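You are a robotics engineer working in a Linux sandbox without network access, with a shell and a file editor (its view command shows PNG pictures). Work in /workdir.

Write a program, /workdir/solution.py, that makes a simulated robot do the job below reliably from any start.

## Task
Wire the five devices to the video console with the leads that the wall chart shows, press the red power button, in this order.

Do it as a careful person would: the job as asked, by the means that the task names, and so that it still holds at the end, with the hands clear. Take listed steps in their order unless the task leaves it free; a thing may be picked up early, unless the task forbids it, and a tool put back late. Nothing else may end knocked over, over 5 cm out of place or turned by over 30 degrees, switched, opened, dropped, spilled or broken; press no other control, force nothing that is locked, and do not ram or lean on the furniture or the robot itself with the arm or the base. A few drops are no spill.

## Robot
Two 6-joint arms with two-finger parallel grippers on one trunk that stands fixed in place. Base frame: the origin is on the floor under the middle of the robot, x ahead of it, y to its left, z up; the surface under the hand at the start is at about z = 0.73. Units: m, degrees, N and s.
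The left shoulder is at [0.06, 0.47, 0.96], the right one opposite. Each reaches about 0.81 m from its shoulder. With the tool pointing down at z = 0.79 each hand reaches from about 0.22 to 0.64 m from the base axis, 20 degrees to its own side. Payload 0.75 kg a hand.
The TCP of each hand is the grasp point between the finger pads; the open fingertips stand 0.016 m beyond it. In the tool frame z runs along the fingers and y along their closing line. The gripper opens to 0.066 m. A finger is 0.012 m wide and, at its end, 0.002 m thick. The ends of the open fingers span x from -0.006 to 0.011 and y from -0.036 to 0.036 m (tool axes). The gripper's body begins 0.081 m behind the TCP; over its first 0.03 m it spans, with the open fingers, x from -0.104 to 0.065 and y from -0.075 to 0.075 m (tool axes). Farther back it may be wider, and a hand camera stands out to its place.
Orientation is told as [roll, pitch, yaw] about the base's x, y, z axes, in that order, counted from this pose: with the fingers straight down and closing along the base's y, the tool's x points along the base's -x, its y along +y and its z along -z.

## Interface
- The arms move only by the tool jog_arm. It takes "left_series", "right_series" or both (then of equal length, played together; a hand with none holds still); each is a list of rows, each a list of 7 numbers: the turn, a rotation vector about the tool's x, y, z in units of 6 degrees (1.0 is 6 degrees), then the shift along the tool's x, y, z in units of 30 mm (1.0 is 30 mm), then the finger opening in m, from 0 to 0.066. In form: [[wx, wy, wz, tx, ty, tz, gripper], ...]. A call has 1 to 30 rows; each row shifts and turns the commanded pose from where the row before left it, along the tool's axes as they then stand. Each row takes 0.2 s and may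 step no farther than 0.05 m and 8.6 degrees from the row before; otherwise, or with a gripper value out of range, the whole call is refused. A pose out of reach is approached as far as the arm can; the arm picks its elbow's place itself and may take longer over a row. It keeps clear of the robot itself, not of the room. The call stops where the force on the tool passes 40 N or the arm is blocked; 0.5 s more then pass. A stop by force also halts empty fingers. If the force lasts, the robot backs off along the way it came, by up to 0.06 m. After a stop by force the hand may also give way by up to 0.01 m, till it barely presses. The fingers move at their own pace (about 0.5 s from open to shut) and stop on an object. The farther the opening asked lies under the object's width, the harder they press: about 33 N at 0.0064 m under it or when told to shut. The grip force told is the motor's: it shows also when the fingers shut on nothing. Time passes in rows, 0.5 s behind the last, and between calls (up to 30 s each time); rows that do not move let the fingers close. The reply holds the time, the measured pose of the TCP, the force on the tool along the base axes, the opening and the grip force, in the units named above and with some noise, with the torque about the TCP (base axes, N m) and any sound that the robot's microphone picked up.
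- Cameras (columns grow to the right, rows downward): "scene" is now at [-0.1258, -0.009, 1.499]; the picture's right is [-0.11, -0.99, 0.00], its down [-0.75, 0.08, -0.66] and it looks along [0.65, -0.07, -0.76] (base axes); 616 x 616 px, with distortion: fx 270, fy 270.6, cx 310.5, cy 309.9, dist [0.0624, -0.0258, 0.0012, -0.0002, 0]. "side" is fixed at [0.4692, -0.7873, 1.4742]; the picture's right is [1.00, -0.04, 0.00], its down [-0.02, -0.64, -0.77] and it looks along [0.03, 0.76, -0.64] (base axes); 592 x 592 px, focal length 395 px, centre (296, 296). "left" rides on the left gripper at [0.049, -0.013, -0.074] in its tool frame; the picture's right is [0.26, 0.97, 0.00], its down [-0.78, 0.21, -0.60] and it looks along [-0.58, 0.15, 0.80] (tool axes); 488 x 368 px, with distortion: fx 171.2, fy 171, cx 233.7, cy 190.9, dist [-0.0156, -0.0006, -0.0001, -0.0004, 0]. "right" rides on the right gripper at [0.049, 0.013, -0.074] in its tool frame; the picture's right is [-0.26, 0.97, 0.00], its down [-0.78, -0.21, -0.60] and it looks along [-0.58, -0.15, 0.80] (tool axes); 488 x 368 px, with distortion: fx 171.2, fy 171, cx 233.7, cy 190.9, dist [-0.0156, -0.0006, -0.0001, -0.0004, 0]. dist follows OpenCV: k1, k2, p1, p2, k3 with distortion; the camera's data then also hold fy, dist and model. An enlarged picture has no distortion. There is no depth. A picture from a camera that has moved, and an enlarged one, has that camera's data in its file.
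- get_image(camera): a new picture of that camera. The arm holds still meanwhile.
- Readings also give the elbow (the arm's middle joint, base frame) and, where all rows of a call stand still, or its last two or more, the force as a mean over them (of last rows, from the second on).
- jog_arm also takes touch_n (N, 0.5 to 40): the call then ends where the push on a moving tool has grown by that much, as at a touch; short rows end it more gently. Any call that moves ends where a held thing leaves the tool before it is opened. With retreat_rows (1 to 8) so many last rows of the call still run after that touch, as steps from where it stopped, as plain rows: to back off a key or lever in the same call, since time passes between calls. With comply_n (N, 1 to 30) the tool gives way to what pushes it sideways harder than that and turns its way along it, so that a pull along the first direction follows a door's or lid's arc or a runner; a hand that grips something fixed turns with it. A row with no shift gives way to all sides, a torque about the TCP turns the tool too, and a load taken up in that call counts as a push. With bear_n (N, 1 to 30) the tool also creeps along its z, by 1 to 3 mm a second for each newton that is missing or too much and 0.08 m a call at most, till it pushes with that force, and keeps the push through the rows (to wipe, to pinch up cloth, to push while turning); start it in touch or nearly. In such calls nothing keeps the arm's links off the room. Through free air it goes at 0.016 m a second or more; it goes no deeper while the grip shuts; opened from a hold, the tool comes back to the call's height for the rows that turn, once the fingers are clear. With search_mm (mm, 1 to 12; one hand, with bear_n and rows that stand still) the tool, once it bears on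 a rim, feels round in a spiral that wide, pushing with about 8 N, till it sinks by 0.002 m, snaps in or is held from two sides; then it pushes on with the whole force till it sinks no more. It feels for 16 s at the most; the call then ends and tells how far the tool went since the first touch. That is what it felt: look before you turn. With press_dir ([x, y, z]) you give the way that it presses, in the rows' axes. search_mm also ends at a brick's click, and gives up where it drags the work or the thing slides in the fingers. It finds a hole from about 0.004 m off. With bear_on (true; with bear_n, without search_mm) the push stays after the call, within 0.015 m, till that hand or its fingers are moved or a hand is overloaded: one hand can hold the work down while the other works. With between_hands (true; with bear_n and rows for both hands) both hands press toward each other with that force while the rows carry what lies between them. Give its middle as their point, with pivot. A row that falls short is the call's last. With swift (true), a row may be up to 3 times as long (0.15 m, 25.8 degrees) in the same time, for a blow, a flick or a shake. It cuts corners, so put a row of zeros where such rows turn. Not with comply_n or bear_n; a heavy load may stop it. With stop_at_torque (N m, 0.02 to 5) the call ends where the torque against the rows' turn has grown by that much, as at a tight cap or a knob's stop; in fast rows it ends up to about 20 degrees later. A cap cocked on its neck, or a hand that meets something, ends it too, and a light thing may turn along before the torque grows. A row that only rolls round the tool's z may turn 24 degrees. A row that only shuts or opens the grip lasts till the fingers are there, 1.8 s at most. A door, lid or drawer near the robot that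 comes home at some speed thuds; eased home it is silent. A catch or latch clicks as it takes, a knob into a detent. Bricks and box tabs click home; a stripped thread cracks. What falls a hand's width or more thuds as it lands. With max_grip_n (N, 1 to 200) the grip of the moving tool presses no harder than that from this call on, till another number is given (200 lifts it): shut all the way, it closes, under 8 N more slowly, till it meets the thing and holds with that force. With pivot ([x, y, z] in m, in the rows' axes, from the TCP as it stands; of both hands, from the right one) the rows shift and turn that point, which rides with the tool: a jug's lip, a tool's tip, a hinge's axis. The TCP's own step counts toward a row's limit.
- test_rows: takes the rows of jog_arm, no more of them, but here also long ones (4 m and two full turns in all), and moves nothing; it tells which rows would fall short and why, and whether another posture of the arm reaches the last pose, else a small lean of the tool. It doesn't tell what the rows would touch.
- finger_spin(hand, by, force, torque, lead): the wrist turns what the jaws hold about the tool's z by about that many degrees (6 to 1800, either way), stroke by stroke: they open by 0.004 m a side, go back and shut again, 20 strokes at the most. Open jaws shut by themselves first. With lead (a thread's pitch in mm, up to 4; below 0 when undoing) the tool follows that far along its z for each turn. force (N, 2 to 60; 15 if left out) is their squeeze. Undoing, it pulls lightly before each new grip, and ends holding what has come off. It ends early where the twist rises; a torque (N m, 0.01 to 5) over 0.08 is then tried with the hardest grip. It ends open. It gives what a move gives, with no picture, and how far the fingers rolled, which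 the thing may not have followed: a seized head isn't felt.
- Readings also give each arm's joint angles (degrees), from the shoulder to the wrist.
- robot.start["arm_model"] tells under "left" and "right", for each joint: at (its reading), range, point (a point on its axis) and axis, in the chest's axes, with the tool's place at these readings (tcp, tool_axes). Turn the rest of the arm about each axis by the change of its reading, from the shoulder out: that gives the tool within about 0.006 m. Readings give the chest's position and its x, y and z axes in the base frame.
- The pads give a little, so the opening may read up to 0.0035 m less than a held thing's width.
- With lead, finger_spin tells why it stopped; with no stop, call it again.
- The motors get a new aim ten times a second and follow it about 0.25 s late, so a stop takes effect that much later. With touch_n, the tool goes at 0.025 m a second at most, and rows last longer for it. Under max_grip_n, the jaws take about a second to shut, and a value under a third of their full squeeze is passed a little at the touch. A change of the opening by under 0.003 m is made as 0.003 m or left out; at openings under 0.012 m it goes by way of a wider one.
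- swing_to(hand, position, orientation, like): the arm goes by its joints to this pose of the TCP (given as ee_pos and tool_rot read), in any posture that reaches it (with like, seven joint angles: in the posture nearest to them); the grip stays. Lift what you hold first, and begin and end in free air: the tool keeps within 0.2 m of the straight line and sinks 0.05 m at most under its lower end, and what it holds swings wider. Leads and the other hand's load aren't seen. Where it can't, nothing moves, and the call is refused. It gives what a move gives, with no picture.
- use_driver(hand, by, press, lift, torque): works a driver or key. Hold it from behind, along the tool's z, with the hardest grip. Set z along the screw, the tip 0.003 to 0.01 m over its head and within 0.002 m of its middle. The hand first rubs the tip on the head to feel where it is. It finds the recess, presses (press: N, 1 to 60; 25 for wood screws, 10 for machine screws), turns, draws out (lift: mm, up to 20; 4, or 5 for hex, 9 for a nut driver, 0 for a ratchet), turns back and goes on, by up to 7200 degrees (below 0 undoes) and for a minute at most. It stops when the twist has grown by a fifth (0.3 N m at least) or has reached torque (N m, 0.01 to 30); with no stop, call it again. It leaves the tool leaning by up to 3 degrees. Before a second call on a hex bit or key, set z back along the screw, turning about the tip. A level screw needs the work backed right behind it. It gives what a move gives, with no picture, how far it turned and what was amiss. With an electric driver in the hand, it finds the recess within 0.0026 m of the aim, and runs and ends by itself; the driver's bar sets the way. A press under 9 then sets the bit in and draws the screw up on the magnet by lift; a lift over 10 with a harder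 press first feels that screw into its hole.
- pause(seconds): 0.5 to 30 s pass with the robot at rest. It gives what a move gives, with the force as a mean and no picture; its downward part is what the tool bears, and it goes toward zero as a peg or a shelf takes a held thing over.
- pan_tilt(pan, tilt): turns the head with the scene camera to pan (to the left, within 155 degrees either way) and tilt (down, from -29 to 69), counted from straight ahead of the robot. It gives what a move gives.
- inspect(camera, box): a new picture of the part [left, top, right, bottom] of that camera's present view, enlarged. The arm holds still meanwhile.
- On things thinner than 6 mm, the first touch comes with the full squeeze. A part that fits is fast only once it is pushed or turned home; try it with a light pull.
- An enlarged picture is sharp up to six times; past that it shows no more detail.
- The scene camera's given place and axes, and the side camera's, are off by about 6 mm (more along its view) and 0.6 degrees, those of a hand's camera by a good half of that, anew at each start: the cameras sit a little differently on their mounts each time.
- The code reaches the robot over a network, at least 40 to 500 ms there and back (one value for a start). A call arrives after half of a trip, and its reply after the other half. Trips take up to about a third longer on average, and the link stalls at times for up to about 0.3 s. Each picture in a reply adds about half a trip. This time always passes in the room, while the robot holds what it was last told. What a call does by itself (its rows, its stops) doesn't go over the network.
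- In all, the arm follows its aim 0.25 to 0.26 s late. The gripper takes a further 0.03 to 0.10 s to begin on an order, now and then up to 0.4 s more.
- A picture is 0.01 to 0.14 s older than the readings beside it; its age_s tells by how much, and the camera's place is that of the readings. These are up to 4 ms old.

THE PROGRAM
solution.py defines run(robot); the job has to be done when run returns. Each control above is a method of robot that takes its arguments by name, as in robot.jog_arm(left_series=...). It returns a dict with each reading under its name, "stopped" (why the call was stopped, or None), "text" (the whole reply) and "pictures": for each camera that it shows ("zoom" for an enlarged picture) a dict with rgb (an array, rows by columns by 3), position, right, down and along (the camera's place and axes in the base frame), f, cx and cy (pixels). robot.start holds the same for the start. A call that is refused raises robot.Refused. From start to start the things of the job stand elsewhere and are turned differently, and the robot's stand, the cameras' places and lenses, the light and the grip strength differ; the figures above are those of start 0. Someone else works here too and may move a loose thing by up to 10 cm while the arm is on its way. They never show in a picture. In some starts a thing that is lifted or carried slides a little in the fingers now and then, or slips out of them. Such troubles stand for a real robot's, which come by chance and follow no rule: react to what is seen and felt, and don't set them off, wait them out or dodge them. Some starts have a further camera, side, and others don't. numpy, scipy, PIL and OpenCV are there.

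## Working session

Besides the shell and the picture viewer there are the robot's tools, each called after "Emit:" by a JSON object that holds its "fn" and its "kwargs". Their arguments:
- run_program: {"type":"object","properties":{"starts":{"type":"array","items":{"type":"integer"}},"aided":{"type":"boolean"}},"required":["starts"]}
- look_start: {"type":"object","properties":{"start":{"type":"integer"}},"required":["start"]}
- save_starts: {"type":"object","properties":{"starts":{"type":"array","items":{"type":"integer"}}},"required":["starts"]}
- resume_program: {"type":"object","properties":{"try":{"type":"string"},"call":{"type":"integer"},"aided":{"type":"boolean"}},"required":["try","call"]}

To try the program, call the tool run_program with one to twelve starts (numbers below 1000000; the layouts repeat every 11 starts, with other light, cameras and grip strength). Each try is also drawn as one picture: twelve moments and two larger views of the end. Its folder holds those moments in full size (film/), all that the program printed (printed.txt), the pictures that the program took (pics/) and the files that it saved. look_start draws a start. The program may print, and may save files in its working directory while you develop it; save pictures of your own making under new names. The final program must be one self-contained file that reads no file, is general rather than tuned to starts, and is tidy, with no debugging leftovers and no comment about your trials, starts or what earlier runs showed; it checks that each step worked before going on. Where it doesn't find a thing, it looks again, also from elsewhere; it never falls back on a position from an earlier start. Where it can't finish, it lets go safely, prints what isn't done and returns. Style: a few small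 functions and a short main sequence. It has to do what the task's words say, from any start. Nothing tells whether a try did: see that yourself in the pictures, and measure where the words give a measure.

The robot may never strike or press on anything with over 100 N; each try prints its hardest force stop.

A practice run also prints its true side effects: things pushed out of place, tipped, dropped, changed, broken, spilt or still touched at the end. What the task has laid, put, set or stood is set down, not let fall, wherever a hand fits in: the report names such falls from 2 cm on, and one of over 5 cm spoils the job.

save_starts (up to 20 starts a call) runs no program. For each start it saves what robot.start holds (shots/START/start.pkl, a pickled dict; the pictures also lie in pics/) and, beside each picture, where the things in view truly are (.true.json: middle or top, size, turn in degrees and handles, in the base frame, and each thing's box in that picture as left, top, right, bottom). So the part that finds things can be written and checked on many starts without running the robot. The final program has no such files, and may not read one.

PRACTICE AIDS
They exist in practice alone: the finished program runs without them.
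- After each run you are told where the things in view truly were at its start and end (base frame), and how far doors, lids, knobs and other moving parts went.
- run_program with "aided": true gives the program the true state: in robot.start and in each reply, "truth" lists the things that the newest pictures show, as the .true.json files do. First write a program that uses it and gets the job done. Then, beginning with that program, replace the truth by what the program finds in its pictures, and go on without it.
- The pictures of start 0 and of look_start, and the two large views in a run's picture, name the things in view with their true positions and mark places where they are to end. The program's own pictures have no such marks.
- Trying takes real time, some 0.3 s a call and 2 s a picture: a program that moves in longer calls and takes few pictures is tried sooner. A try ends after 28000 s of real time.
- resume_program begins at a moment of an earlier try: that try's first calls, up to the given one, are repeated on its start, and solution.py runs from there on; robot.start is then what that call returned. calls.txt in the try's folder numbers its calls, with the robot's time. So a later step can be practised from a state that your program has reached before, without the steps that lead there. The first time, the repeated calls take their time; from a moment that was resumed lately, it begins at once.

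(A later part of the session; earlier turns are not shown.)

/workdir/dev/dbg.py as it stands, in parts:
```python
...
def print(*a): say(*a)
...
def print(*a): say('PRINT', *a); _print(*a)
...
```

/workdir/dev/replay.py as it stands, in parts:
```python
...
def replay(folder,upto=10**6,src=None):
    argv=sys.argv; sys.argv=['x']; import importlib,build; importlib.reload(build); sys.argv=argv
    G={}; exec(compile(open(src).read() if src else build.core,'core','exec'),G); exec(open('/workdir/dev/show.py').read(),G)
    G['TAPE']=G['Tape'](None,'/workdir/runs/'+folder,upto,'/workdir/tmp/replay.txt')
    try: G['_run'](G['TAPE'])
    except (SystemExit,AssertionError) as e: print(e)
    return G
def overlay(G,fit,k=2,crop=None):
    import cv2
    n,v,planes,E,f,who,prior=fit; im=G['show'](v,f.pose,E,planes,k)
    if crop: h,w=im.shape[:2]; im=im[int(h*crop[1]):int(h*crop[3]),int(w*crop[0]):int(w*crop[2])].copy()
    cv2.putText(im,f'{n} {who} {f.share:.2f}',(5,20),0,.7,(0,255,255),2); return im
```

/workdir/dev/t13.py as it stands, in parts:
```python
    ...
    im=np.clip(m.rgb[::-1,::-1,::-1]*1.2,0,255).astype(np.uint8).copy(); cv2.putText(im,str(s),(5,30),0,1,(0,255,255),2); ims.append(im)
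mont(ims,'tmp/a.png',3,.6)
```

```bash
cd /workdir; python3 dev/sm.py 019 34 -p | cut -c1-170; sed -n '110,175p' src/b_fit.py; head -20 runs/019_start34/log.txt | cut -c1-170; tail -40 runs/019_start34/log.txt | cut -c1-140 | head -30
```

```text
## 019_start34
      plan 20.3 Yl(1) Yr(-3) Gr(-7) Wl Bl(-19) Gl(5) Wr Rr Rl Gr Br Gl Yl Yr Bl | r>g
 28 yd r (-88,-7,24) b16 t30 relay s98 w10.4 ->[-105,7,12]
      plan 18.9 Yr(-3) Gr(-7) Wl Bl(-19) Gl(5) Wr Rr Rl Gr Br Gl Yl Yr Bl | r>g
 48 yc r (-57,-73,23) b16 t30 relay s100 w10.4 ->[-75,-29,0]
      plan 19.5 Yr(-3) Gr(-7) Gl(4) Wl Rr Bl(-18) Wr Rl Gr Br Gl Yl Yr Bl | r>g
 68 yc r (-75,-26,22) b16 t30 relay s100 w10.4 ->[-75,-29,0]
      plan 22.5 Yr(-3) Gr(-7) Gl(4) Wl Rr Bl(-18) Wr Rl Gr Br Gl Yl Yr Bl | r>g
 88 yc r (-75,-26,18) b16 t30 relay s100 w10.6 ->[-75,-29,0]
      plan 25.5 Yr(-3) Gr(-7) Wl Gl(5) Rr Bl(-18) Rl Wr Gr Gl Yl Yr Br Bl | r>g
108 yc r (-75,-28,16) b16 t30 relay s98 w10.6 ->[-75,-29,0]
      plan 27.6 Yr(-3) Gr(-7) Wl Gl(5) Rr Bl(-18) Rl Wr Gr Gl Yl Yr Br Bl | r>g
128 yc r (-74,-27,17) b16 t30 relay s98 w10.6 ->[-75,-29,0]
      plan 26.6 Gr(-7) Wl Gl(5) Rr Bl(-18) Rl Wr Gr Gl Yl Yr Br Bl | r>g
148 gd l (-87,38,-25) b16 t30 relay
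   raise LinAlgError("SVD did not converge")
   numpy.linalg.LinAlgError: SVD did not converge
   errands 7 snaps 0 NO BUTTON
            pull = slope * 0.25 * weight / (scale + miss ** 2 / scale) ** 2
            total = pull @ slope.T + stiffness
            T = T @ twist(np.linalg.solve(total, pull @ miss - stiffness @ untwist(inv(prior) @ T)))
    return Fit(T, np.linalg.inv(total), ((weight > 0.3) & (abs(miss) < 1.2)).sum() / max(seen.sum(), 12))


# ---------------------------------------------------------------- the row of devices

def case_edges():
    edges = [edge_line((CASE_DEPTH, 0.108, CASE_TOP), (CASE_DEPTH, -0.108, CASE_TOP), (1, 0, 1), 1, 0.003)]
    for left, right in CASES:
        for z, rising, plane in ((SOCKET_Z - 0.0251, -1, 1), (SOCKET_Z + 0.0221, 1, 0)):
            edges.append(edge_line((0, left - 0.004, z), (0, right + 0.004, z), (0, 0, rising), plane, 0.003))
    return np.vstack(edges)


def hole_edges(socket):
    w, h = np.array(socket.kind.hole) / 2
    if socket.kind.flat:
        corners = np.array([(0, w, h), (0, -w, h), (0, -w, -h), (0, w, -h)])
    else:
        corners = np.array([(0, w * np.cos(a), h * np.sin(a)) for a in np.arange(12) * np.pi / 6]) * 1.02
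    edges = np.vstack([edge_line(0.9 * a + 0.1 * b, 0.1 * a + 0.9 * b, unit(a + b), 0, 0.0014)
                       for a, b in zip(corners, np.roll(corners, 1, 0))])
    return edges + np.r_[0, socket.y, SOCKET_Z, np.zeros(7)]


def search_row(view, prior, covariance):
    """Improves a rough guess at the row's pose: the cases are grey and the desk round them is brown."""
    brown = cv2.GaussianBlur(np.clip(view.tones()[..., 1] - 1.5, -0.7, 0.7), (0, 0), 2)
    y = np.linspace(-0.36, 0.28, 40)
    grey = np.r_[grid([0], y, [0.008, 0.03]), grid([0.02], y, [CASE_TOP]), grid([0.1], y[16:32], [CASE_TOP])]
    desk = np.r_[grid([-0.008, -0.025], y, [0]), grid([0.12], y[16:32], [CASE_TOP]),
                 grid(np.linspace(0, 0.06, 10), [-0.382, 0.3], [0.025])]
    points, sign = np.r_[grey, desk], np.r_[-np.ones(len(grey)), np.ones(len(desk))]

    def agreement(T):
        uv = view.pixels(T, points)
        return sample(brown, uv) @ (sign * view.shows(uv))

    T, rng = prior, np.random.default_rng(0)
    for scale in (1.2, 0.8, 0.5, 0.25, 0.1):
        guesses = rng.multivariate_normal(np.zeros(6), covariance * scale ** 2, 600)
        T = max([T] + [T @ twist(d) for d in guesses], key=agreement)
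    return T


def fit_row(view, prior, covariance, sockets, start=None):
    """Fits the long edges of the cases, slides along them onto the open sockets, and fits both."""
    planes, cases, eye = view.tones(), case_edges(), inv(prior)[:3, 3]
    cases = cases[abs(cases[:, 1] - eye[1]) < max(0.25, 1.3 * np.hypot(eye[0], eye[2]))]
    holes = np.vstack([hole_edges(s) for s in sockets] + [cases[:1]])
    T = fit_edges(view, planes, lambda _: cases, prior, covariance, (9, 6, 4), start).pose
    light = cv2.GaussianBlur(planes[..., 0], (0, 0), 0.7)
    side = 3 * covariance[1, 1] ** 0.5
    slides = grid([0], sorted(np.arange(-side, side, 0.0007), key=abs), [0, -0.001, 0.001])
    T = max((T @ shift(*d) for d in slides), key=lambda T: contrast(view, T, holes, light, 1.5))
    return fit_edges(view, planes, lambda _: np.r_[cases, holes], prior, covariance, (4, 3, 2.5, 2.5), T)


def white_balance(view, T):
    """Gains that make the top of the cases a light grey."""
    uv = view.pixels(T, grid([0.024, 0.032], np.linspace(-0.1, 0.1, 40), [CASE_TOP]))
    return 160 / np.median(sample(view.rgb, uv)[view.shows(uv)], 0)


[2] park [ 2.05  0.60  2.74 -0.05  0.40 -0.09]
[4] park [ 3.22  0.10  2.18 -0.10  0.60  0.17]
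[14]   locate l True [-182  220  232] moved [  8.60  55.68   1.60] [ 7.04  1.22  2.53] share 0.63
[14]   locate l False [-129  164  151] moved [ 0.00  0.00  0.00] [ 0.00  0.00  0.00] share 0.45
[14]   locate l True [-117  276  124] moved [-10.58  13.79   6.18] [ 0.37  0.82 -2.11] share 0.62
[17] park [ 6.51  0.20  4.67 -0.25  1.20  0.27]
[23]   locate r True [-192 -156  237] moved [ 0.91  9.71  6.03] [ 1.44 -1.07  2.16] share 1.0
[23]   locate r True [-146  -92  155] moved [-1.84  1.65 -0.51] [ 0.19  0.03  0.45] share 0.94
[23]   locate r True [-114 -189  117] moved [-2.21  2.68 -1.73] [-0.48  0.61 -0.12] share 0.97
[26] park [ 2.91  0.90  1.44  0.25  0.70 -0.09]
[28] seated [('r', 0.0, False), ('r', 0.0, False), ('y', 0.0, False), ('y', 0.0, False), ('g', 0.02, False), ('g', 0.01, False), ('b', 0.0, False), ('b', 0.0, False), ('w
[28] cost 20.3003
[28] plan Yl(1) Yr(-3) Gr(-7) Wl Bl(-19) Gl(5) Wr Rr Rl Gr Br Gl Yl Yr Bl | r>g
[28] ===== yellow key light right [-87.76  -6.69  24.50] 0.016 -30.0 0.0 False
[30]   locate r True [-108  -20   50] moved [ 0.61  0.23 -0.83] [ 0.36 -0.31  0.16] share 0.99
[31]   plug [-1.62  0.11  0.82  0.01 -0.46  0.43] 0.98 w 22.7
[36]   shut 10.4 z 20.4 [-2.10 -4.40  4.90] [ 57  49  80 -34  31  62]
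[36] stopover [-105.00    7.53   12.00]
[46] park [ 2.78  0.50  3.82  0.20  0.70 -0.35]
[48] seated [('r', 0.0, False), ('r', 0.0, False), ('y', 0.0, False), ('y', 0.0, False), ('g', 0.01, False), ('g', 0.01, False), ('b', 0.0, False), ('b', 0.0, False), ('w
  File "solution.py", line 1253, in wire
    take_a_step(arms, desk, lying, planner)
    ~~~~~~~~~~~^^^^^^^^^^^^^^^^^^^^^^^^^^^^
  File "solution.py", line 1241, in take_a_step
    return move_plug(arms, desk, lying, every[end], ways[end], y)
  File "solution.py", line 1206, in move_plug
    held, square = pick(desk, errand, *way)
                   ~~~~^^^^^^^^^^^^^^^^^^^^
  File "solution.py", line 918, in pick
    plug = find_plug(arm, desk, errand)
  File "solution.py", line 889, in find_plug
    look_at_row(arm, desk)
    ~~~~~~~~~~~^^^^^^^^^^^
  File "solution.py", line 869, in look_at_row
    arm.locate(view, desk.open_sockets())
    ~~~~~~~~~~^^^^^^^^^^^^^^^^^^^^^^^^^^^
  File "solution.py", line 1362, in locate
    before = self.tool; ok = _locate(self, view, sockets, search); f = FITS[-1][4]
                             ~~~~~~~^^^^^^^^^^^^^^^^^^^^^^^^^^^^^
  File "solution.py", line 637, in locate
    fit = fit_row(view, prior, covariance, sockets, search_row(view, prior, covariance) if search else None)
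  File "solution.py", line 259, in fit_row
    T = fit_edges(view, planes, lambda _: cases, prior, covariance, (9, 6, 4), start).pose
        ~~~~~~~~~^^^^^^^^^^^^^^^^^^^^^^^^^^^^^^^^^^^^^^^^^^^^^^^^^^^^^^^^^^^^^^^^^^^^
  File "solution.py", line 1368, in fit_edges
    f = _fit_edges(view, planes, edges_at, prior, covariance, reaches, start)
  File "solution.py", line 209, in fit_edges
    T = T @ twist(np.linalg.solve(total, pull @ miss - stiffness @ untwist(inv(prior) @ T)))
                                                                   ~~~~~~~^^^^^^^^^^^^^^^^
  File "solution.py", line 64, in untwist
```

```bash
cd /workdir; cat > tmp/y.py <<'EOF'
import sys; sys.path.insert(0,'dev'); from replay import *
import cv2,numpy as np
G=replay('019_start34',26); F=[f for f in G['FITS'] if f[0]<=14]
print([(f[0],f[5],round(f[4].share,2)) for f in F])
R=[f for f in F if f[5]=='fit_row'][2:]
cv2.imwrite('tmp/a.png',np.vstack([np.hstack([cv2.resize(overlay(G,f,2),None,fx=.62,fy=.62,interpolation=cv2.INTER_AREA) for f in R[k::2]]) for k in (0,1)]))
EOF
python3 tmp/y.py; for f in runs/01[3-9]_start*/log.txt; do echo $f $(grep -m6 locate $f | sed -E 's/.*locate (.) (True|False).*moved \[(.*)\] \[(.*)\] share (.*)/\1 \5/' | tr '\n' ' '); done | cut -c6-
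```

```text
tape ended
[(7, 'fit_row', np.float64(0.93)), (7, 'fit_row', np.float64(1.0)), (10, 'fit_fingers', np.float64(1.0)), (12, 'fit_fingers', np.float64(1.0)), (14, 'fit_fingers', np.float64(1.0)), (14, 'fit_row', np.float64(0.65)), (14, 'fit_row', np.float64(0.63)), (14, 'fit_row', np.float64(0.54)), (14, 'fit_row', np.float64(0.45)), (14, 'fit_row', np.float64(0.64)), (14, 'fit_row', np.float64(0.62))]
013_start0/log.txt l 0.96 l 0.92 l 0.98 r 0.97 r 0.86 r 0.93
013_start2/log.txt l 0.95 l 0.84 l 0.92 r 0.89 r 0.73 r 0.78
013_start7/log.txt l 1.0 l 0.9 l 0.97 r 0.96 r 0.9 r 0.94
014_start0/log.txt l 0.98 l 0.93 l 0.99 r 0.98 r 0.86 r 0.95
014_start2/log.txt l 0.96 l 0.84 l 0.92 r 0.87 r 0.82 r 0.84
014_start7/log.txt l 1.0 l 0.92 l 0.98 r 0.98 r 0.91 r 0.94
014_start8/log.txt l 0.96 l 0.95 l 0.96 r 0.94 r 0.97 r 0.98
015_start12/log.txt l 1.0 l 0.95 l 0.95 r 0.94 r 0.9 r 0.98
015_start14/log.txt l 0.97 l 0.98 l 0.98 r 0.9 r 0.96 r 0.98
015_start15/log.txt l 0.98 l 0.97 l 0.98 r 0.99 r 0.89 r 0.96
015_start16/log.txt l 0.98 l 0.97 l 0.97 r 0.92 r 0.95 r 0.96
015_start17/log.txt l 0.99 l 0.94 l 0.97 r 0.95 r 0.96 r 0.99
015_start20/log.txt l 0.99 l 0.96 l 1.0 r 0.83 r 0.96 r 0.98
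015_start21/log.txt l 0.93 l 0.93 l 0.98 r 0.99 r 0.92 r 0.96
016_start23/log.txt l 1.0 l 1.0 l 0.99 r 0.99 r 0.94 r 0.95
016_start26/log.txt l 0.98 l 0.97 l 0.99 r 1.0 r 0.91 r 0.97
017_start23/log.txt l 1.0 l 1.0 l 0.99 r 0.99 r 0.94 r 0.95
018_start23/log.txt l 1.0 l 1.0 l 0.99 r 0.99 r 0.94 r 0.95
019_start11/log.txt l 1.0 l 0.98 l 0.93 r 0.97 r 0.98 r 0.92
019_start18/log.txt l 1.0 l 1.0 l 0.97 r 0.98 r 0.92 r 0.95
019_start34/log.txt l 0.63 l 0.45 l 0.62 r 1.0 r 0.94 r 0.97
019_start37/log.txt l 1.0 l 0.98 l 0.97 r 0.93 r 0.84 r 0.92
numpy/_core/fromnumeric.py:3860: RuntimeWarning: Mean of empty slice.
  return _methods._mean(a, axis=axis, dtype=dtype,
numpy/_core/_methods.py:136: RuntimeWarning: invalid value encountered in divide
  ret = um.true_divide(
```

View /workdir/tmp/a.png

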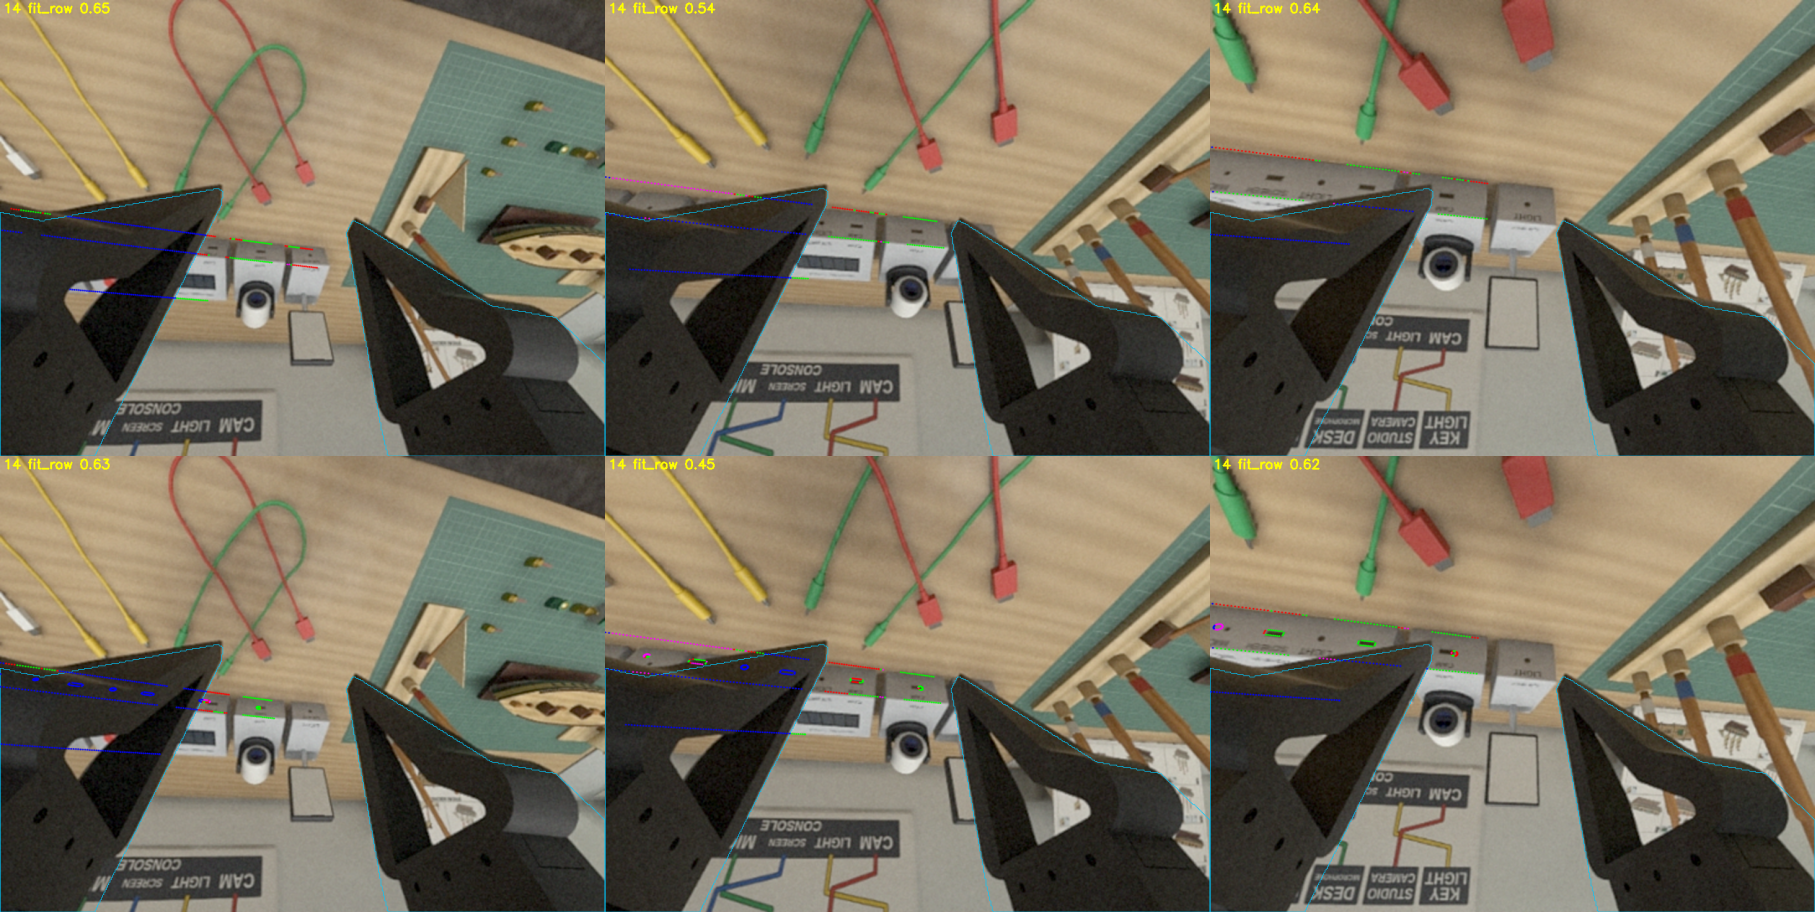

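```bash
cd /workdir && ls && wc -l src/*.py && cat src/a_geometry.py src/b_fit.py
```

```text
dev
pics
runs
shots
solution.py
src
start0
tmp
   97 src/a_geometry.py
  175 src/b_fit.py
  188 src/c_things.py
  203 src/d_arm.py
  107 src/d_plan.py
  542 src/e_job.py
 1312 total
"""Wire five devices to the video console as the wall chart shows, then press the power button.

Places are given in the row frame. Its origin is on the desk under the middle of the console's
front, x runs into the sockets, y to the left and z up. A plug's frame sits on the front of its
body, with x along its nose.
"""
from collections import Counter, namedtuple
from contextlib import contextmanager, suppress
from itertools import islice

import cv2
import numpy as np
from scipy.linalg import block_diag
from scipy.sparse.csgraph import dijkstra
from scipy.spatial.distance import cdist
from scipy.spatial.transform import Rotation

Kind = namedtuple("Kind", "flat width height rounding nose hole")
BARREL = Kind(False, 0.012, 0.012, 0.0010, 0.010, (0.0065, 0.0065))
JACK = Kind(False, 0.012, 0.012, 0.0006, 0.014, (0.0045, 0.0045))
HDMI = Kind(True, 0.020, 0.011, 0.0015, 0.009, (0.01525, 0.0057))
USB = Kind(True, 0.016, 0.010, 0.0017, 0.009, (0.0133, 0.0057))
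BODY, SLEEVE = 0.028, 0.010

Socket = namedtuple("Socket", "name y kind")
DEVICES = [Socket("key light", 0.255, BARREL), Socket("studio camera", 0.168, HDMI),
           Socket("desk microphone", -0.1544, JACK), Socket("preview screen", -0.2434, HDMI),
           Socket("video drive", -0.3357, USB)]
PORTS = [Socket("console CAM", 0.088, HDMI), Socket("console LIGHT", 0.044, BARREL),
         Socket("console SCREEN", 0.0, HDMI), Socket("console MIC", -0.044, JACK),
         Socket("console DRIVE", -0.088, USB)]
CASES = [(0.2855, 0.2235), (0.209, 0.127), (0.1125, -0.1125), (-0.125, -0.185), (-0.1975, -0.2895),
         (-0.3055, -0.3675)]
SOCKET_Z, CASE_TOP, CASE_DEPTH, BUTTON_TOP = 0.028, 0.0522, 0.109, 0.061
COLOURS = ("red", "yellow", "green", "blue", "white")


class Trouble(Exception):
    """A step did not work."""


# ---------------------------------------------------------------- geometry

def pose(rotation, position):
    T = np.eye(4)
    T[:3, :3], T[:3, 3] = rotation, position
    return T


def shift(x=0.0, y=0.0, z=0.0):
    return pose(np.eye(3), (x, y, z))


def turn(axes, degrees):
    return pose(Rotation.from_euler(axes, degrees, degrees=True).as_matrix(), 0)


def twist(six):
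    """The pose of a shift and a rotation vector."""
    return pose(cv2.Rodrigues(np.array(six[3:], float))[0], six[:3])


def untwist(T):
    return np.r_[T[:3, 3], Rotation.from_matrix(T[:3, :3]).as_rotvec()]


def inv(T):
    return pose(T[:3, :3].T, -T[:3, :3].T @ T[:3, 3])


def apply(T, points):
    return np.asarray(points) @ T[:3, :3].T + T[:3, 3]


def adjoint(T):
    """Turns a small twist in the frame T into the same motion in the frame that T is given in."""
    R = T[:3, :3]
    return np.block([[R, np.cross(T[:3, 3], R.T).T], [np.zeros((3, 3)), R]])


def spread(metres, degrees):
    """The covariance of a twist."""
    return np.diag(np.r_[np.ones(3) * metres, np.ones(3) * np.radians(degrees)] ** 2)


def unit(v):
    return v / np.maximum(np.linalg.norm(v, axis=-1, keepdims=True), 1e-12)


def heading(T):
    return np.degrees(np.arctan2(T[1, 0], T[0, 0]))


def grid(*axes):
    return np.stack(np.meshgrid(*axes, indexing="ij"), -1).reshape(-1, len(axes))


# ---------------------------------------------------------------- fitting models to pictures

def sample(image, uv):
    at = uv.reshape(-1, uv.shape[-2], 2).astype(np.float32)
    values = cv2.remap(image, at[..., 0], at[..., 1], cv2.INTER_LINEAR, borderMode=cv2.BORDER_REPLICATE)
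    return values.reshape(uv.shape[:-1] + image.shape[2:])


class View:
    """A picture with its lens and the camera pose that came with it."""

    def __init__(self, picture, gains=1.0):
        self.rgb = (picture["rgb"] * np.asarray(gains)).astype(np.float32)
        self.size = np.array(self.rgb.shape[1::-1])
        self.focal = np.array([picture["f"], picture.get("fy", picture["f"])])
        self.centre = np.array([picture["cx"], picture["cy"]]) - 0.5
        self.dist = picture.get("dist", np.zeros(5))
        axes = np.array([picture["right"], picture["down"], picture["along"]]).T
        self.pose = pose(Rotation.from_matrix(axes).as_matrix(), picture["position"])
        self.hidden = np.zeros(self.rgb.shape[:2], np.uint8)

    def pixels(self, T, points):
        """Where points of the frame T (given in the camera's frame) lie in the picture."""
        p = apply(T, points)
        x, y = np.moveaxis(p[..., :2] / np.maximum(p[..., 2:], 1e-3), -1, 0)
        k1, k2, p1, p2, k3 = self.dist
        r = np.minimum(x * x + y * y, 4)
        bent = [x * k + 2 * p1 * x * y + p2 * (r + 2 * x * x), y * k + p1 * (r + 2 * y * y) + 2 * p2 * x * y]
        return np.stack(bent, -1) * self.focal + self.centre

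    def shows(self, uv):
        return (uv > 3).all(-1) & (uv < self.size - 4).all(-1) & (sample(self.hidden, uv) == 0)

    def hide(self, T, points, margin=0.0004):
        """Marks what lies behind the hull of these points as not to be used."""
        points = (points[:, None] + margin * np.r_[np.eye(3), -np.eye(3)]).reshape(-1, 3)
        uv = np.clip(self.pixels(T, points), -8000, 8000)
        cv2.fillConvexPoly(self.hidden, cv2.convexHull(uv.round().astype(np.int32)), 1)

    def tones(self):
        """Two planes that rise by about 1 at a clear edge: lightness, and the brown of the desk."""
        light = self.rgb.mean(2) + 20
        return np.dstack([4 * np.log(light), 4.8 * (self.rgb[..., 0] - self.rgb[..., 2]) / light])


def edge_line(start, end, rising, plane, step):
    """Edge samples: point, tangent, the way in which the plane's value rises, the plane's number."""
    start, end = np.array(start, float), np.array(end, float)
    n = max(2, int(np.linalg.norm(end - start) / step))
    points = start + np.outer((np.arange(n) + 0.5) / n, end - start)
    return np.c_[points, np.tile(np.r_[unit(end - start), rising, plane], (n, 1))]


def project_edges(view, T, edges):
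    uv = view.pixels(T, edges[:, :3])
    along, rising = (view.pixels(T, edges[:, :3] + 1e-4 * edges[:, k:k + 3]) - uv for k in (3, 6))
    along = unit(along)
    across = np.c_[-along[:, 1], along[:, 0]]
    return uv, along, across * np.sign((across * rising).sum(1))[:, None]


def find_edges(view, T, edges, planes, reach):
    """Seeks each edge across its line. Gives its pixel, its normal, its weight and whether it is in view.

    A single plane only picks the edge; the picture's own colours then place it.
    """
    uv, along, across = project_edges(view, T, edges)
    rows, steps = np.arange(len(edges)), np.arange(-reach - 3, reach + 3.1, 0.5)
    path = uv[:, None] + steps[:, None] * across[:, None]
    band = [path + k * along[:, None] for k in (-1, 0, 1)]
    level = sum(sample(planes, b) for b in band) / 3
    if planes.ndim == 2:
        shade = sum(sample(view.rgb, b) for b in band)
    else:
        level = level[rows, :, edges[:, 9].astype(int)]
        shade = level[..., None]
    clear, steps = view.shows(path), steps[3:-3]
    rise = (level[:, 6:] - level[:, :-6]) * (clear[:, 6:] & clear[:, :-6])
    best = (rise * (1 - 0.4 * (steps / reach) ** 2)).argmax(1)
    change = shade[:, 5:-1] - shade[:, 1:-5]
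    change = (change * unit(change[rows, best])[:, None]).sum(2) * (abs(steps - steps[best, None]) <= 3)
    peak = np.clip(change - 0.5 * change.max(1, keepdims=True), 1e-9, None)
    seen = clear[:, len(steps) // 2] & clear[:, len(steps) // 2 + 6]
    weight = np.clip(3 * rise[rows, best] - 0.6, 0, 1) * seen * (abs(steps[best]) < reach)
    return uv + (peak @ steps / peak.sum(1))[:, None] * across, across, weight, seen


def contrast(view, T, edges, plane, width):
    """How well these edges lie on rises of the plane."""
    uv, _, across = project_edges(view, T, edges)
    return np.clip(sample(plane, uv + width * across) - sample(plane, uv - width * across), -1, 1) @ view.shows(uv)


Fit = namedtuple("Fit", "pose covariance share")


def fit_edges(view, planes, edges_at, prior, covariance, reaches, start=None):
    """Moves a model onto its edges in the picture; share tells how many of them were met."""
    T, stiffness = prior if start is None else start, np.linalg.inv(covariance)
    for reach in reaches:
        edges = edges_at(T)
        target, across, weight, seen = find_edges(view, T, edges, planes, reach)
        points, scale = edges[:, :3], max(reach / 4, 0.6)
        for _ in range(3):
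            uv = view.pixels(T, points)
            miss = ((target - uv) * across).sum(1)
            slope = np.array([((view.pixels(T @ twist(d), points) - uv) * across).sum(1)
                              for d in np.eye(6) * 1e-6]) * 1e6
            pull = slope * 0.25 * weight / (scale + miss ** 2 / scale) ** 2
            total = pull @ slope.T + stiffness
            T = T @ twist(np.linalg.solve(total, pull @ miss - stiffness @ untwist(inv(prior) @ T)))
    return Fit(T, np.linalg.inv(total), ((weight > 0.3) & (abs(miss) < 1.2)).sum() / max(seen.sum(), 12))


# ---------------------------------------------------------------- the row of devices

def case_edges():
    edges = [edge_line((CASE_DEPTH, 0.108, CASE_TOP), (CASE_DEPTH, -0.108, CASE_TOP), (1, 0, 1), 1, 0.003)]
    for left, right in CASES:
        for z, rising, plane in ((SOCKET_Z - 0.0251, -1, 1), (SOCKET_Z + 0.0221, 1, 0)):
            edges.append(edge_line((0, left - 0.004, z), (0, right + 0.004, z), (0, 0, rising), plane, 0.003))
    return np.vstack(edges)


def hole_edges(socket):
    w, h = np.array(socket.kind.hole) / 2
    if socket.kind.flat:
        corners = np.array([(0, w, h), (0, -w, h), (0, -w, -h), (0, w, -h)])
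    else:
        corners = np.array([(0, w * np.cos(a), h * np.sin(a)) for a in np.arange(12) * np.pi / 6]) * 1.02
    edges = np.vstack([edge_line(0.9 * a + 0.1 * b, 0.1 * a + 0.9 * b, unit(a + b), 0, 0.0014)
                       for a, b in zip(corners, np.roll(corners, 1, 0))])
    return edges + np.r_[0, socket.y, SOCKET_Z, np.zeros(7)]


def search_row(view, prior, covariance):
    """Improves a rough guess at the row's pose: the cases are grey and the desk round them is brown."""
    brown = cv2.GaussianBlur(np.clip(view.tones()[..., 1] - 1.5, -0.7, 0.7), (0, 0), 2)
    y = np.linspace(-0.36, 0.28, 40)
    grey = np.r_[grid([0], y, [0.008, 0.03]), grid([0.02], y, [CASE_TOP]), grid([0.1], y[16:32], [CASE_TOP])]
    desk = np.r_[grid([-0.008, -0.025], y, [0]), grid([0.12], y[16:32], [CASE_TOP]),
                 grid(np.linspace(0, 0.06, 10), [-0.382, 0.3], [0.025])]
    points, sign = np.r_[grey, desk], np.r_[-np.ones(len(grey)), np.ones(len(desk))]

    def agreement(T):
        uv = view.pixels(T, points)
        return sample(brown, uv) @ (sign * view.shows(uv))

    T, rng = prior, np.random.default_rng(0)
    for scale in (1.2, 0.8, 0.5, 0.25, 0.1):
        guesses = rng.multivariate_normal(np.zeros(6), covariance * scale ** 2, 600)
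        T = max([T] + [T @ twist(d) for d in guesses], key=agreement)
    return T


def fit_row(view, prior, covariance, sockets, start=None):
    """Fits the long edges of the cases, slides along them onto the open sockets, and fits both."""
    planes, cases, eye = view.tones(), case_edges(), inv(prior)[:3, 3]
    cases = cases[abs(cases[:, 1] - eye[1]) < max(0.25, 1.3 * np.hypot(eye[0], eye[2]))]
    holes = np.vstack([hole_edges(s) for s in sockets] + [cases[:1]])
    T = fit_edges(view, planes, lambda _: cases, prior, covariance, (9, 6, 4), start).pose
    light = cv2.GaussianBlur(planes[..., 0], (0, 0), 0.7)
    side = 3 * covariance[1, 1] ** 0.5
    slides = grid([0], sorted(np.arange(-side, side, 0.0007), key=abs), [0, -0.001, 0.001])
    T = max((T @ shift(*d) for d in slides), key=lambda T: contrast(view, T, holes, light, 1.5))
    return fit_edges(view, planes, lambda _: np.r_[cases, holes], prior, covariance, (4, 3, 2.5, 2.5), T)


def white_balance(view, T):
    """Gains that make the top of the cases a light grey."""
    uv = view.pixels(T, grid([0.024, 0.032], np.linspace(-0.1, 0.1, 40), [CASE_TOP]))
    return 160 / np.median(sample(view.rgb, uv)[view.shows(uv)], 0)
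```

```bash
cd /workdir && cat src/d_arm.py
```

```text
# ---------------------------------------------------------------- an arm

OPEN, TILT = 0.066, 30
DOWN = np.diag([-1.0, 1.0, -1.0, 1.0])
JOINTS = [0, 1, 3, 4, 5, 6]
STIFFNESS = np.array([100, 265, 227, 78, 110, 20])
FRICTION = np.radians([0.35, 0.68, 0.36, 0.12, 0.12, 0.1])
SAG = np.radians([0, -0.4, 0.25, -0.85, 0.1, 0.45])
MOST_LAG = np.array([0.01, 0.01, 0.01, 0.07, 0.07, 0.07])


def leaning(tilt):
    """The tool with its fingers down, leaning forward by this angle."""
    return turn("y", -tilt) @ DOWN


class Chain:
    """The kinematics of an arm's six joints."""

    def __init__(self, model, chest):
        self.at, self.limits = np.radians(model["at"])[JOINTS], np.array(model["range"])[JOINTS]
        self.points, self.axes = np.array(model["point"])[JOINTS] + chest, unit(np.array(model["axis"])[JOINTS])
        self.tool = pose(Rotation.from_matrix(np.array(model["tool_axes"]).T).as_matrix(), np.add(model["tcp"], chest))

    def forward(self, joints):
        """The tool's pose, and its twist for a turn of each joint."""
        T, screws = np.eye(4), []
        for axis, point, angle in zip(self.axes, self.points, joints - self.at):
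            screws.append(adjoint(T) @ np.r_[np.cross(point, axis), axis])
            T = T @ shift(*point) @ twist(np.r_[0, 0, 0, axis * angle]) @ shift(*-point)
        T = T @ self.tool
        return T, adjoint(inv(T)) @ np.array(screws).T

    def inverse(self, target, joints, rounds=30):
        for _ in range(rounds):
            T, slopes = self.forward(joints)
            miss = untwist(inv(T) @ target)
            if abs(miss).max() < 1e-5:
                break
            step = np.linalg.solve(slopes.T @ slopes + 1e-5 * np.eye(6), slopes.T @ miss)
            joints = joints + step * min(1, 0.4 / abs(step).max())
        return joints


class Arm:
    """Moves a tool in the row frame. What its camera sees of the row tells how far off its readings are."""

    def __init__(self, robot, side):
        self.robot, self.side, self.sign = robot, side, 1 if side == "left" else -1
        self.chain = Chain(robot.start["arm_model"][side], robot.start["chest position"])
        self.read(robot.start)
        self.aim, self.opening, self.seen_from = self.reading, OPEN, self.reading
        self.camera = View(robot.start["pictures"][side])
        self.told_mount = self.mount = inv(self.camera.pose) @ self.reading
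        self.row, self.gains = np.eye(4), 1.0
        self.errors, self.lag, self.target = np.zeros(18), np.zeros(6), self.reading
        self.home = shift(0.33, 0.41 * self.sign, 1.03) @ leaning(TILT)
        self.rest = self.chain.inverse(self.home, self.joints)
        self.doubt = block_diag(np.eye(6) * np.radians(2) ** 2, spread(0.003, 0.7), spread(0.01, (0.2, 0.2, 0.6)))

    def read(self, reply):
        def value(name):
            return np.array(reply[f"{self.side}_{name}"])

        self.reading = shift(*value("ee_pos")) @ turn("xyz", value("tool_rot")) @ DOWN
        self.joints = np.radians(value("joint angles"))[JOINTS]
        self.force, self.width, self.heard = value("force"), value("grip_width"), str(reply.get("heard"))

    def true_pose(self, reading, joints):
        """The errors are offsets of the joints, of the tool and of the row."""
        bend = inv(self.chain.forward(joints)[0]) @ self.chain.forward(joints + self.errors[:6])[0]
        return twist(self.errors[12:]) @ inv(self.row) @ reading @ bend @ twist(self.errors[6:12])

    @property
    def tool(self):
        return self.true_pose(self.reading, self.joints)

    def reaches(self, target, slack=0):
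        """Whether the arm gets there from its rest with the elbow bent and the wrist clear of its flip."""
        target = self.row @ inv(twist(self.errors[12:])) @ target @ inv(twist(self.errors[6:12]))
        way, joints = untwist(inv(self.home) @ target), self.rest
        for part in (0.3, 0.6, 0.8, 0.9, 1):
            joints = self.chain.inverse(self.home @ twist(way * part), joints, 6)
        miss = untwist(inv(self.chain.forward(joints)[0]) @ target)
        joints = np.degrees(joints - self.errors[:6])
        elbow, roll, bend = joints[2:5]
        down, aside = bend * np.cos(np.radians(roll)), bend * np.sin(np.radians(roll))
        spare = np.minimum(joints - self.chain.limits[:, 0], self.chain.limits[:, 1] - joints)
        return abs(miss).max() < 0.001 and spare.min() > 2.5 - 0.7 * slack and elbow > 26 - 3 * slack and bend > 0 and (
            down > 5 - slack or aside < slack - 7 and roll > -125 - 3 * slack)

    def aim_for(self, target, before, push):
        """The command that brings the soft joints from one pose to the next, and makes them push there."""
        reading, joints = self.reading, self.joints
        for _ in range(3):
            reading = reading @ inv(self.true_pose(reading, joints)) @ target @ twist(self.lag)
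            joints = self.chain.inverse(reading, joints)
        T, slopes = self.chain.forward(joints)
        way = np.linalg.lstsq(slopes, -untwist(inv(target) @ before), rcond=None)[0]
        lead = SAG + FRICTION * np.clip(way / 0.001, -1, 1)
        lead += slopes[:3].T @ target[:3, :3].T @ push / STIFFNESS
        return reading @ inv(T) @ self.chain.forward(joints + lead)[0]

    def jog(self, aims, pace=0.03, still=2, **options):
        """Takes the commanded pose through these aims. Tells why it was stopped, if it was."""
        rows = []
        for aim in aims:
            way = untwist(inv(self.aim) @ aim)
            n = int(max(np.linalg.norm(way[:3]) / pace, np.degrees(np.linalg.norm(way[3:])) / 6)) + 1
            stops = [twist(way * k / n) for k in range(n + 1)]
            rows += [untwist(inv(a) @ b) for a, b in zip(stops, stops[1:])]
            self.aim = aim
        rows = [[*np.degrees(r[3:]) / 6, *r[:3] / 0.03, self.opening] for r in rows + [np.zeros(6)] * still]
        for k in range(0, len(rows), 30):
            reply = self.robot.jog_arm(**{f"{self.side}_series": np.array(rows[k:k + 30]).tolist()}, **options)
            self.read(reply)
            if reply["stopped"]:
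                self.aim = self.reading
                return reply["stopped"]
        return None

    def move(self, *targets, pace=0.03, push=(0, 0, 0)):
        """Goes through these poses, and pushes there with this force."""
        befores = [pose(self.target[:3, :3], self.tool[:3, 3]), *targets]
        stopped = self.jog([self.aim_for(*pair, push) for pair in zip(targets, befores)], pace)
        self.target = targets[-1]
        if stopped:
            raise Trouble(f"the {self.side} arm was {stopped}")

    def glide(self, *targets):
        """Goes through free air step by step, and makes up for the miss of each step in the next."""
        for target in targets:
            self.move(target, pace=0.004)
            miss = untwist(inv(self.tool) @ target)
            miss[3:] *= np.linalg.norm(miss[3:]) > np.radians(0.8)
            self.lag = np.clip(self.lag + 0.7 * miss, -MOST_LAG, MOST_LAG)

    def grip(self, opening):
        self.opening = opening
        self.jog([], still=4)

    def park(self):
        """Goes out of the head camera's view. The swing restores the usual posture and the commanded pose."""
        self.jog([self.home], 0.04, still=0)
        like = np.insert(np.degrees(self.rest), 2, 0).tolist()
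        self.read(self.robot.swing_to(hand=self.side, position=self.home[:3, 3].tolist(),
                                      orientation=[0, -TILT, 0], like=like))
        trace('park', tw(inv(self.home) @ self.reading))
        self.aim, self.lag, self.target = self.home, np.zeros(6), leaning(TILT)

    def picture(self, around=None):
        """A picture from the hand, whole or enlarged round these points of the tool frame."""
        if around is None:
            picture = self.robot.get_image(camera=self.side)["pictures"][self.side]
        else:
            uv, size = self.camera.pixels(self.mount, around), self.camera.size
            half = size * np.clip((np.ptp(uv, axis=0) / size).max() / 2, 0.11, 0.45)
            middle = np.clip((uv.min(0) + uv.max(0)) / 2, half, size - half)
            box = np.r_[middle - half, middle + half].astype(int).tolist()
            picture = self.robot.inspect(camera=self.side, box=box)["pictures"]["zoom"]
        view = View(picture, self.gains)
        self.reading = view.pose @ self.told_mount
        return view

    def hide_fingers(self, view, margin=0.0007):
        for part in FINGER:
            for side in ((1, -1, 1), (1, 1, 1)):
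                view.hide(self.mount, (part + (0, self.width / 2, 0)) * side, margin)

    def locate(self, view, sockets, search=False):
        """Corrects the arm's errors by the row in this view, as a Kalman filter."""
        way = np.linalg.norm(self.reading[:3, 3] - self.seen_from[:3, 3])
        self.doubt[6:12, 6:12] += spread(min(0.0001 + 0.01 * way, 0.0015), min(0.03 + 3 * way, 0.4))
        self.seen_from, tool = self.reading, self.tool
        slopes = -np.c_[adjoint(tool) @ self.chain.forward(self.joints + self.errors[:6])[1], adjoint(tool), np.eye(6)]
        prior, covariance = self.mount @ inv(tool), slopes @ self.doubt @ slopes.T
        fit = fit_row(view, prior, covariance, sockets, search_row(view, prior, covariance) if search else None)
        if fit.share < 0.55:
            return False
        gain = self.doubt @ slopes.T @ np.linalg.inv(covariance)
        for _ in range(3):
            self.errors = self.errors + gain @ untwist(self.tool @ inv(self.mount) @ fit.pose)
        self.doubt -= gain @ (covariance - fit.covariance) @ gain.T
        return True

    def calibrate(self, row, aside):
        """Finds how the camera sits on the hand, then looks at the row from three places."""
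        self.row, looks, fingers = row, [], []
        for x, y, z, tilt in ((-0.19, 0.16, 0.24, 0), (-0.14, 0.1, 0.16, 15), (-0.11, 0.2, 0.12, TILT)):
            self.move(shift(x, (y + aside) * self.sign, z) @ leaning(tilt))
            view = self.picture()
            fingers.append(fit_fingers(view, self.told_mount, self.width))
            looks.append((view, self.reading, self.joints))
        best = max(fingers, key=lambda fit: fit.share)
        self.mount, found = best.pose, 0
        for view, self.reading, self.joints in looks:
            self.hide_fingers(view)
            if self.locate(view, DEVICES + PORTS, search=True):
                found, self.gains = found + 1, white_balance(view, self.mount @ inv(self.tool)) if not found else self.gains
        if best.share < 0.75 or found < 2:
            raise Trouble(f"the {self.side} hand's camera did not find its fingers and the console")
```

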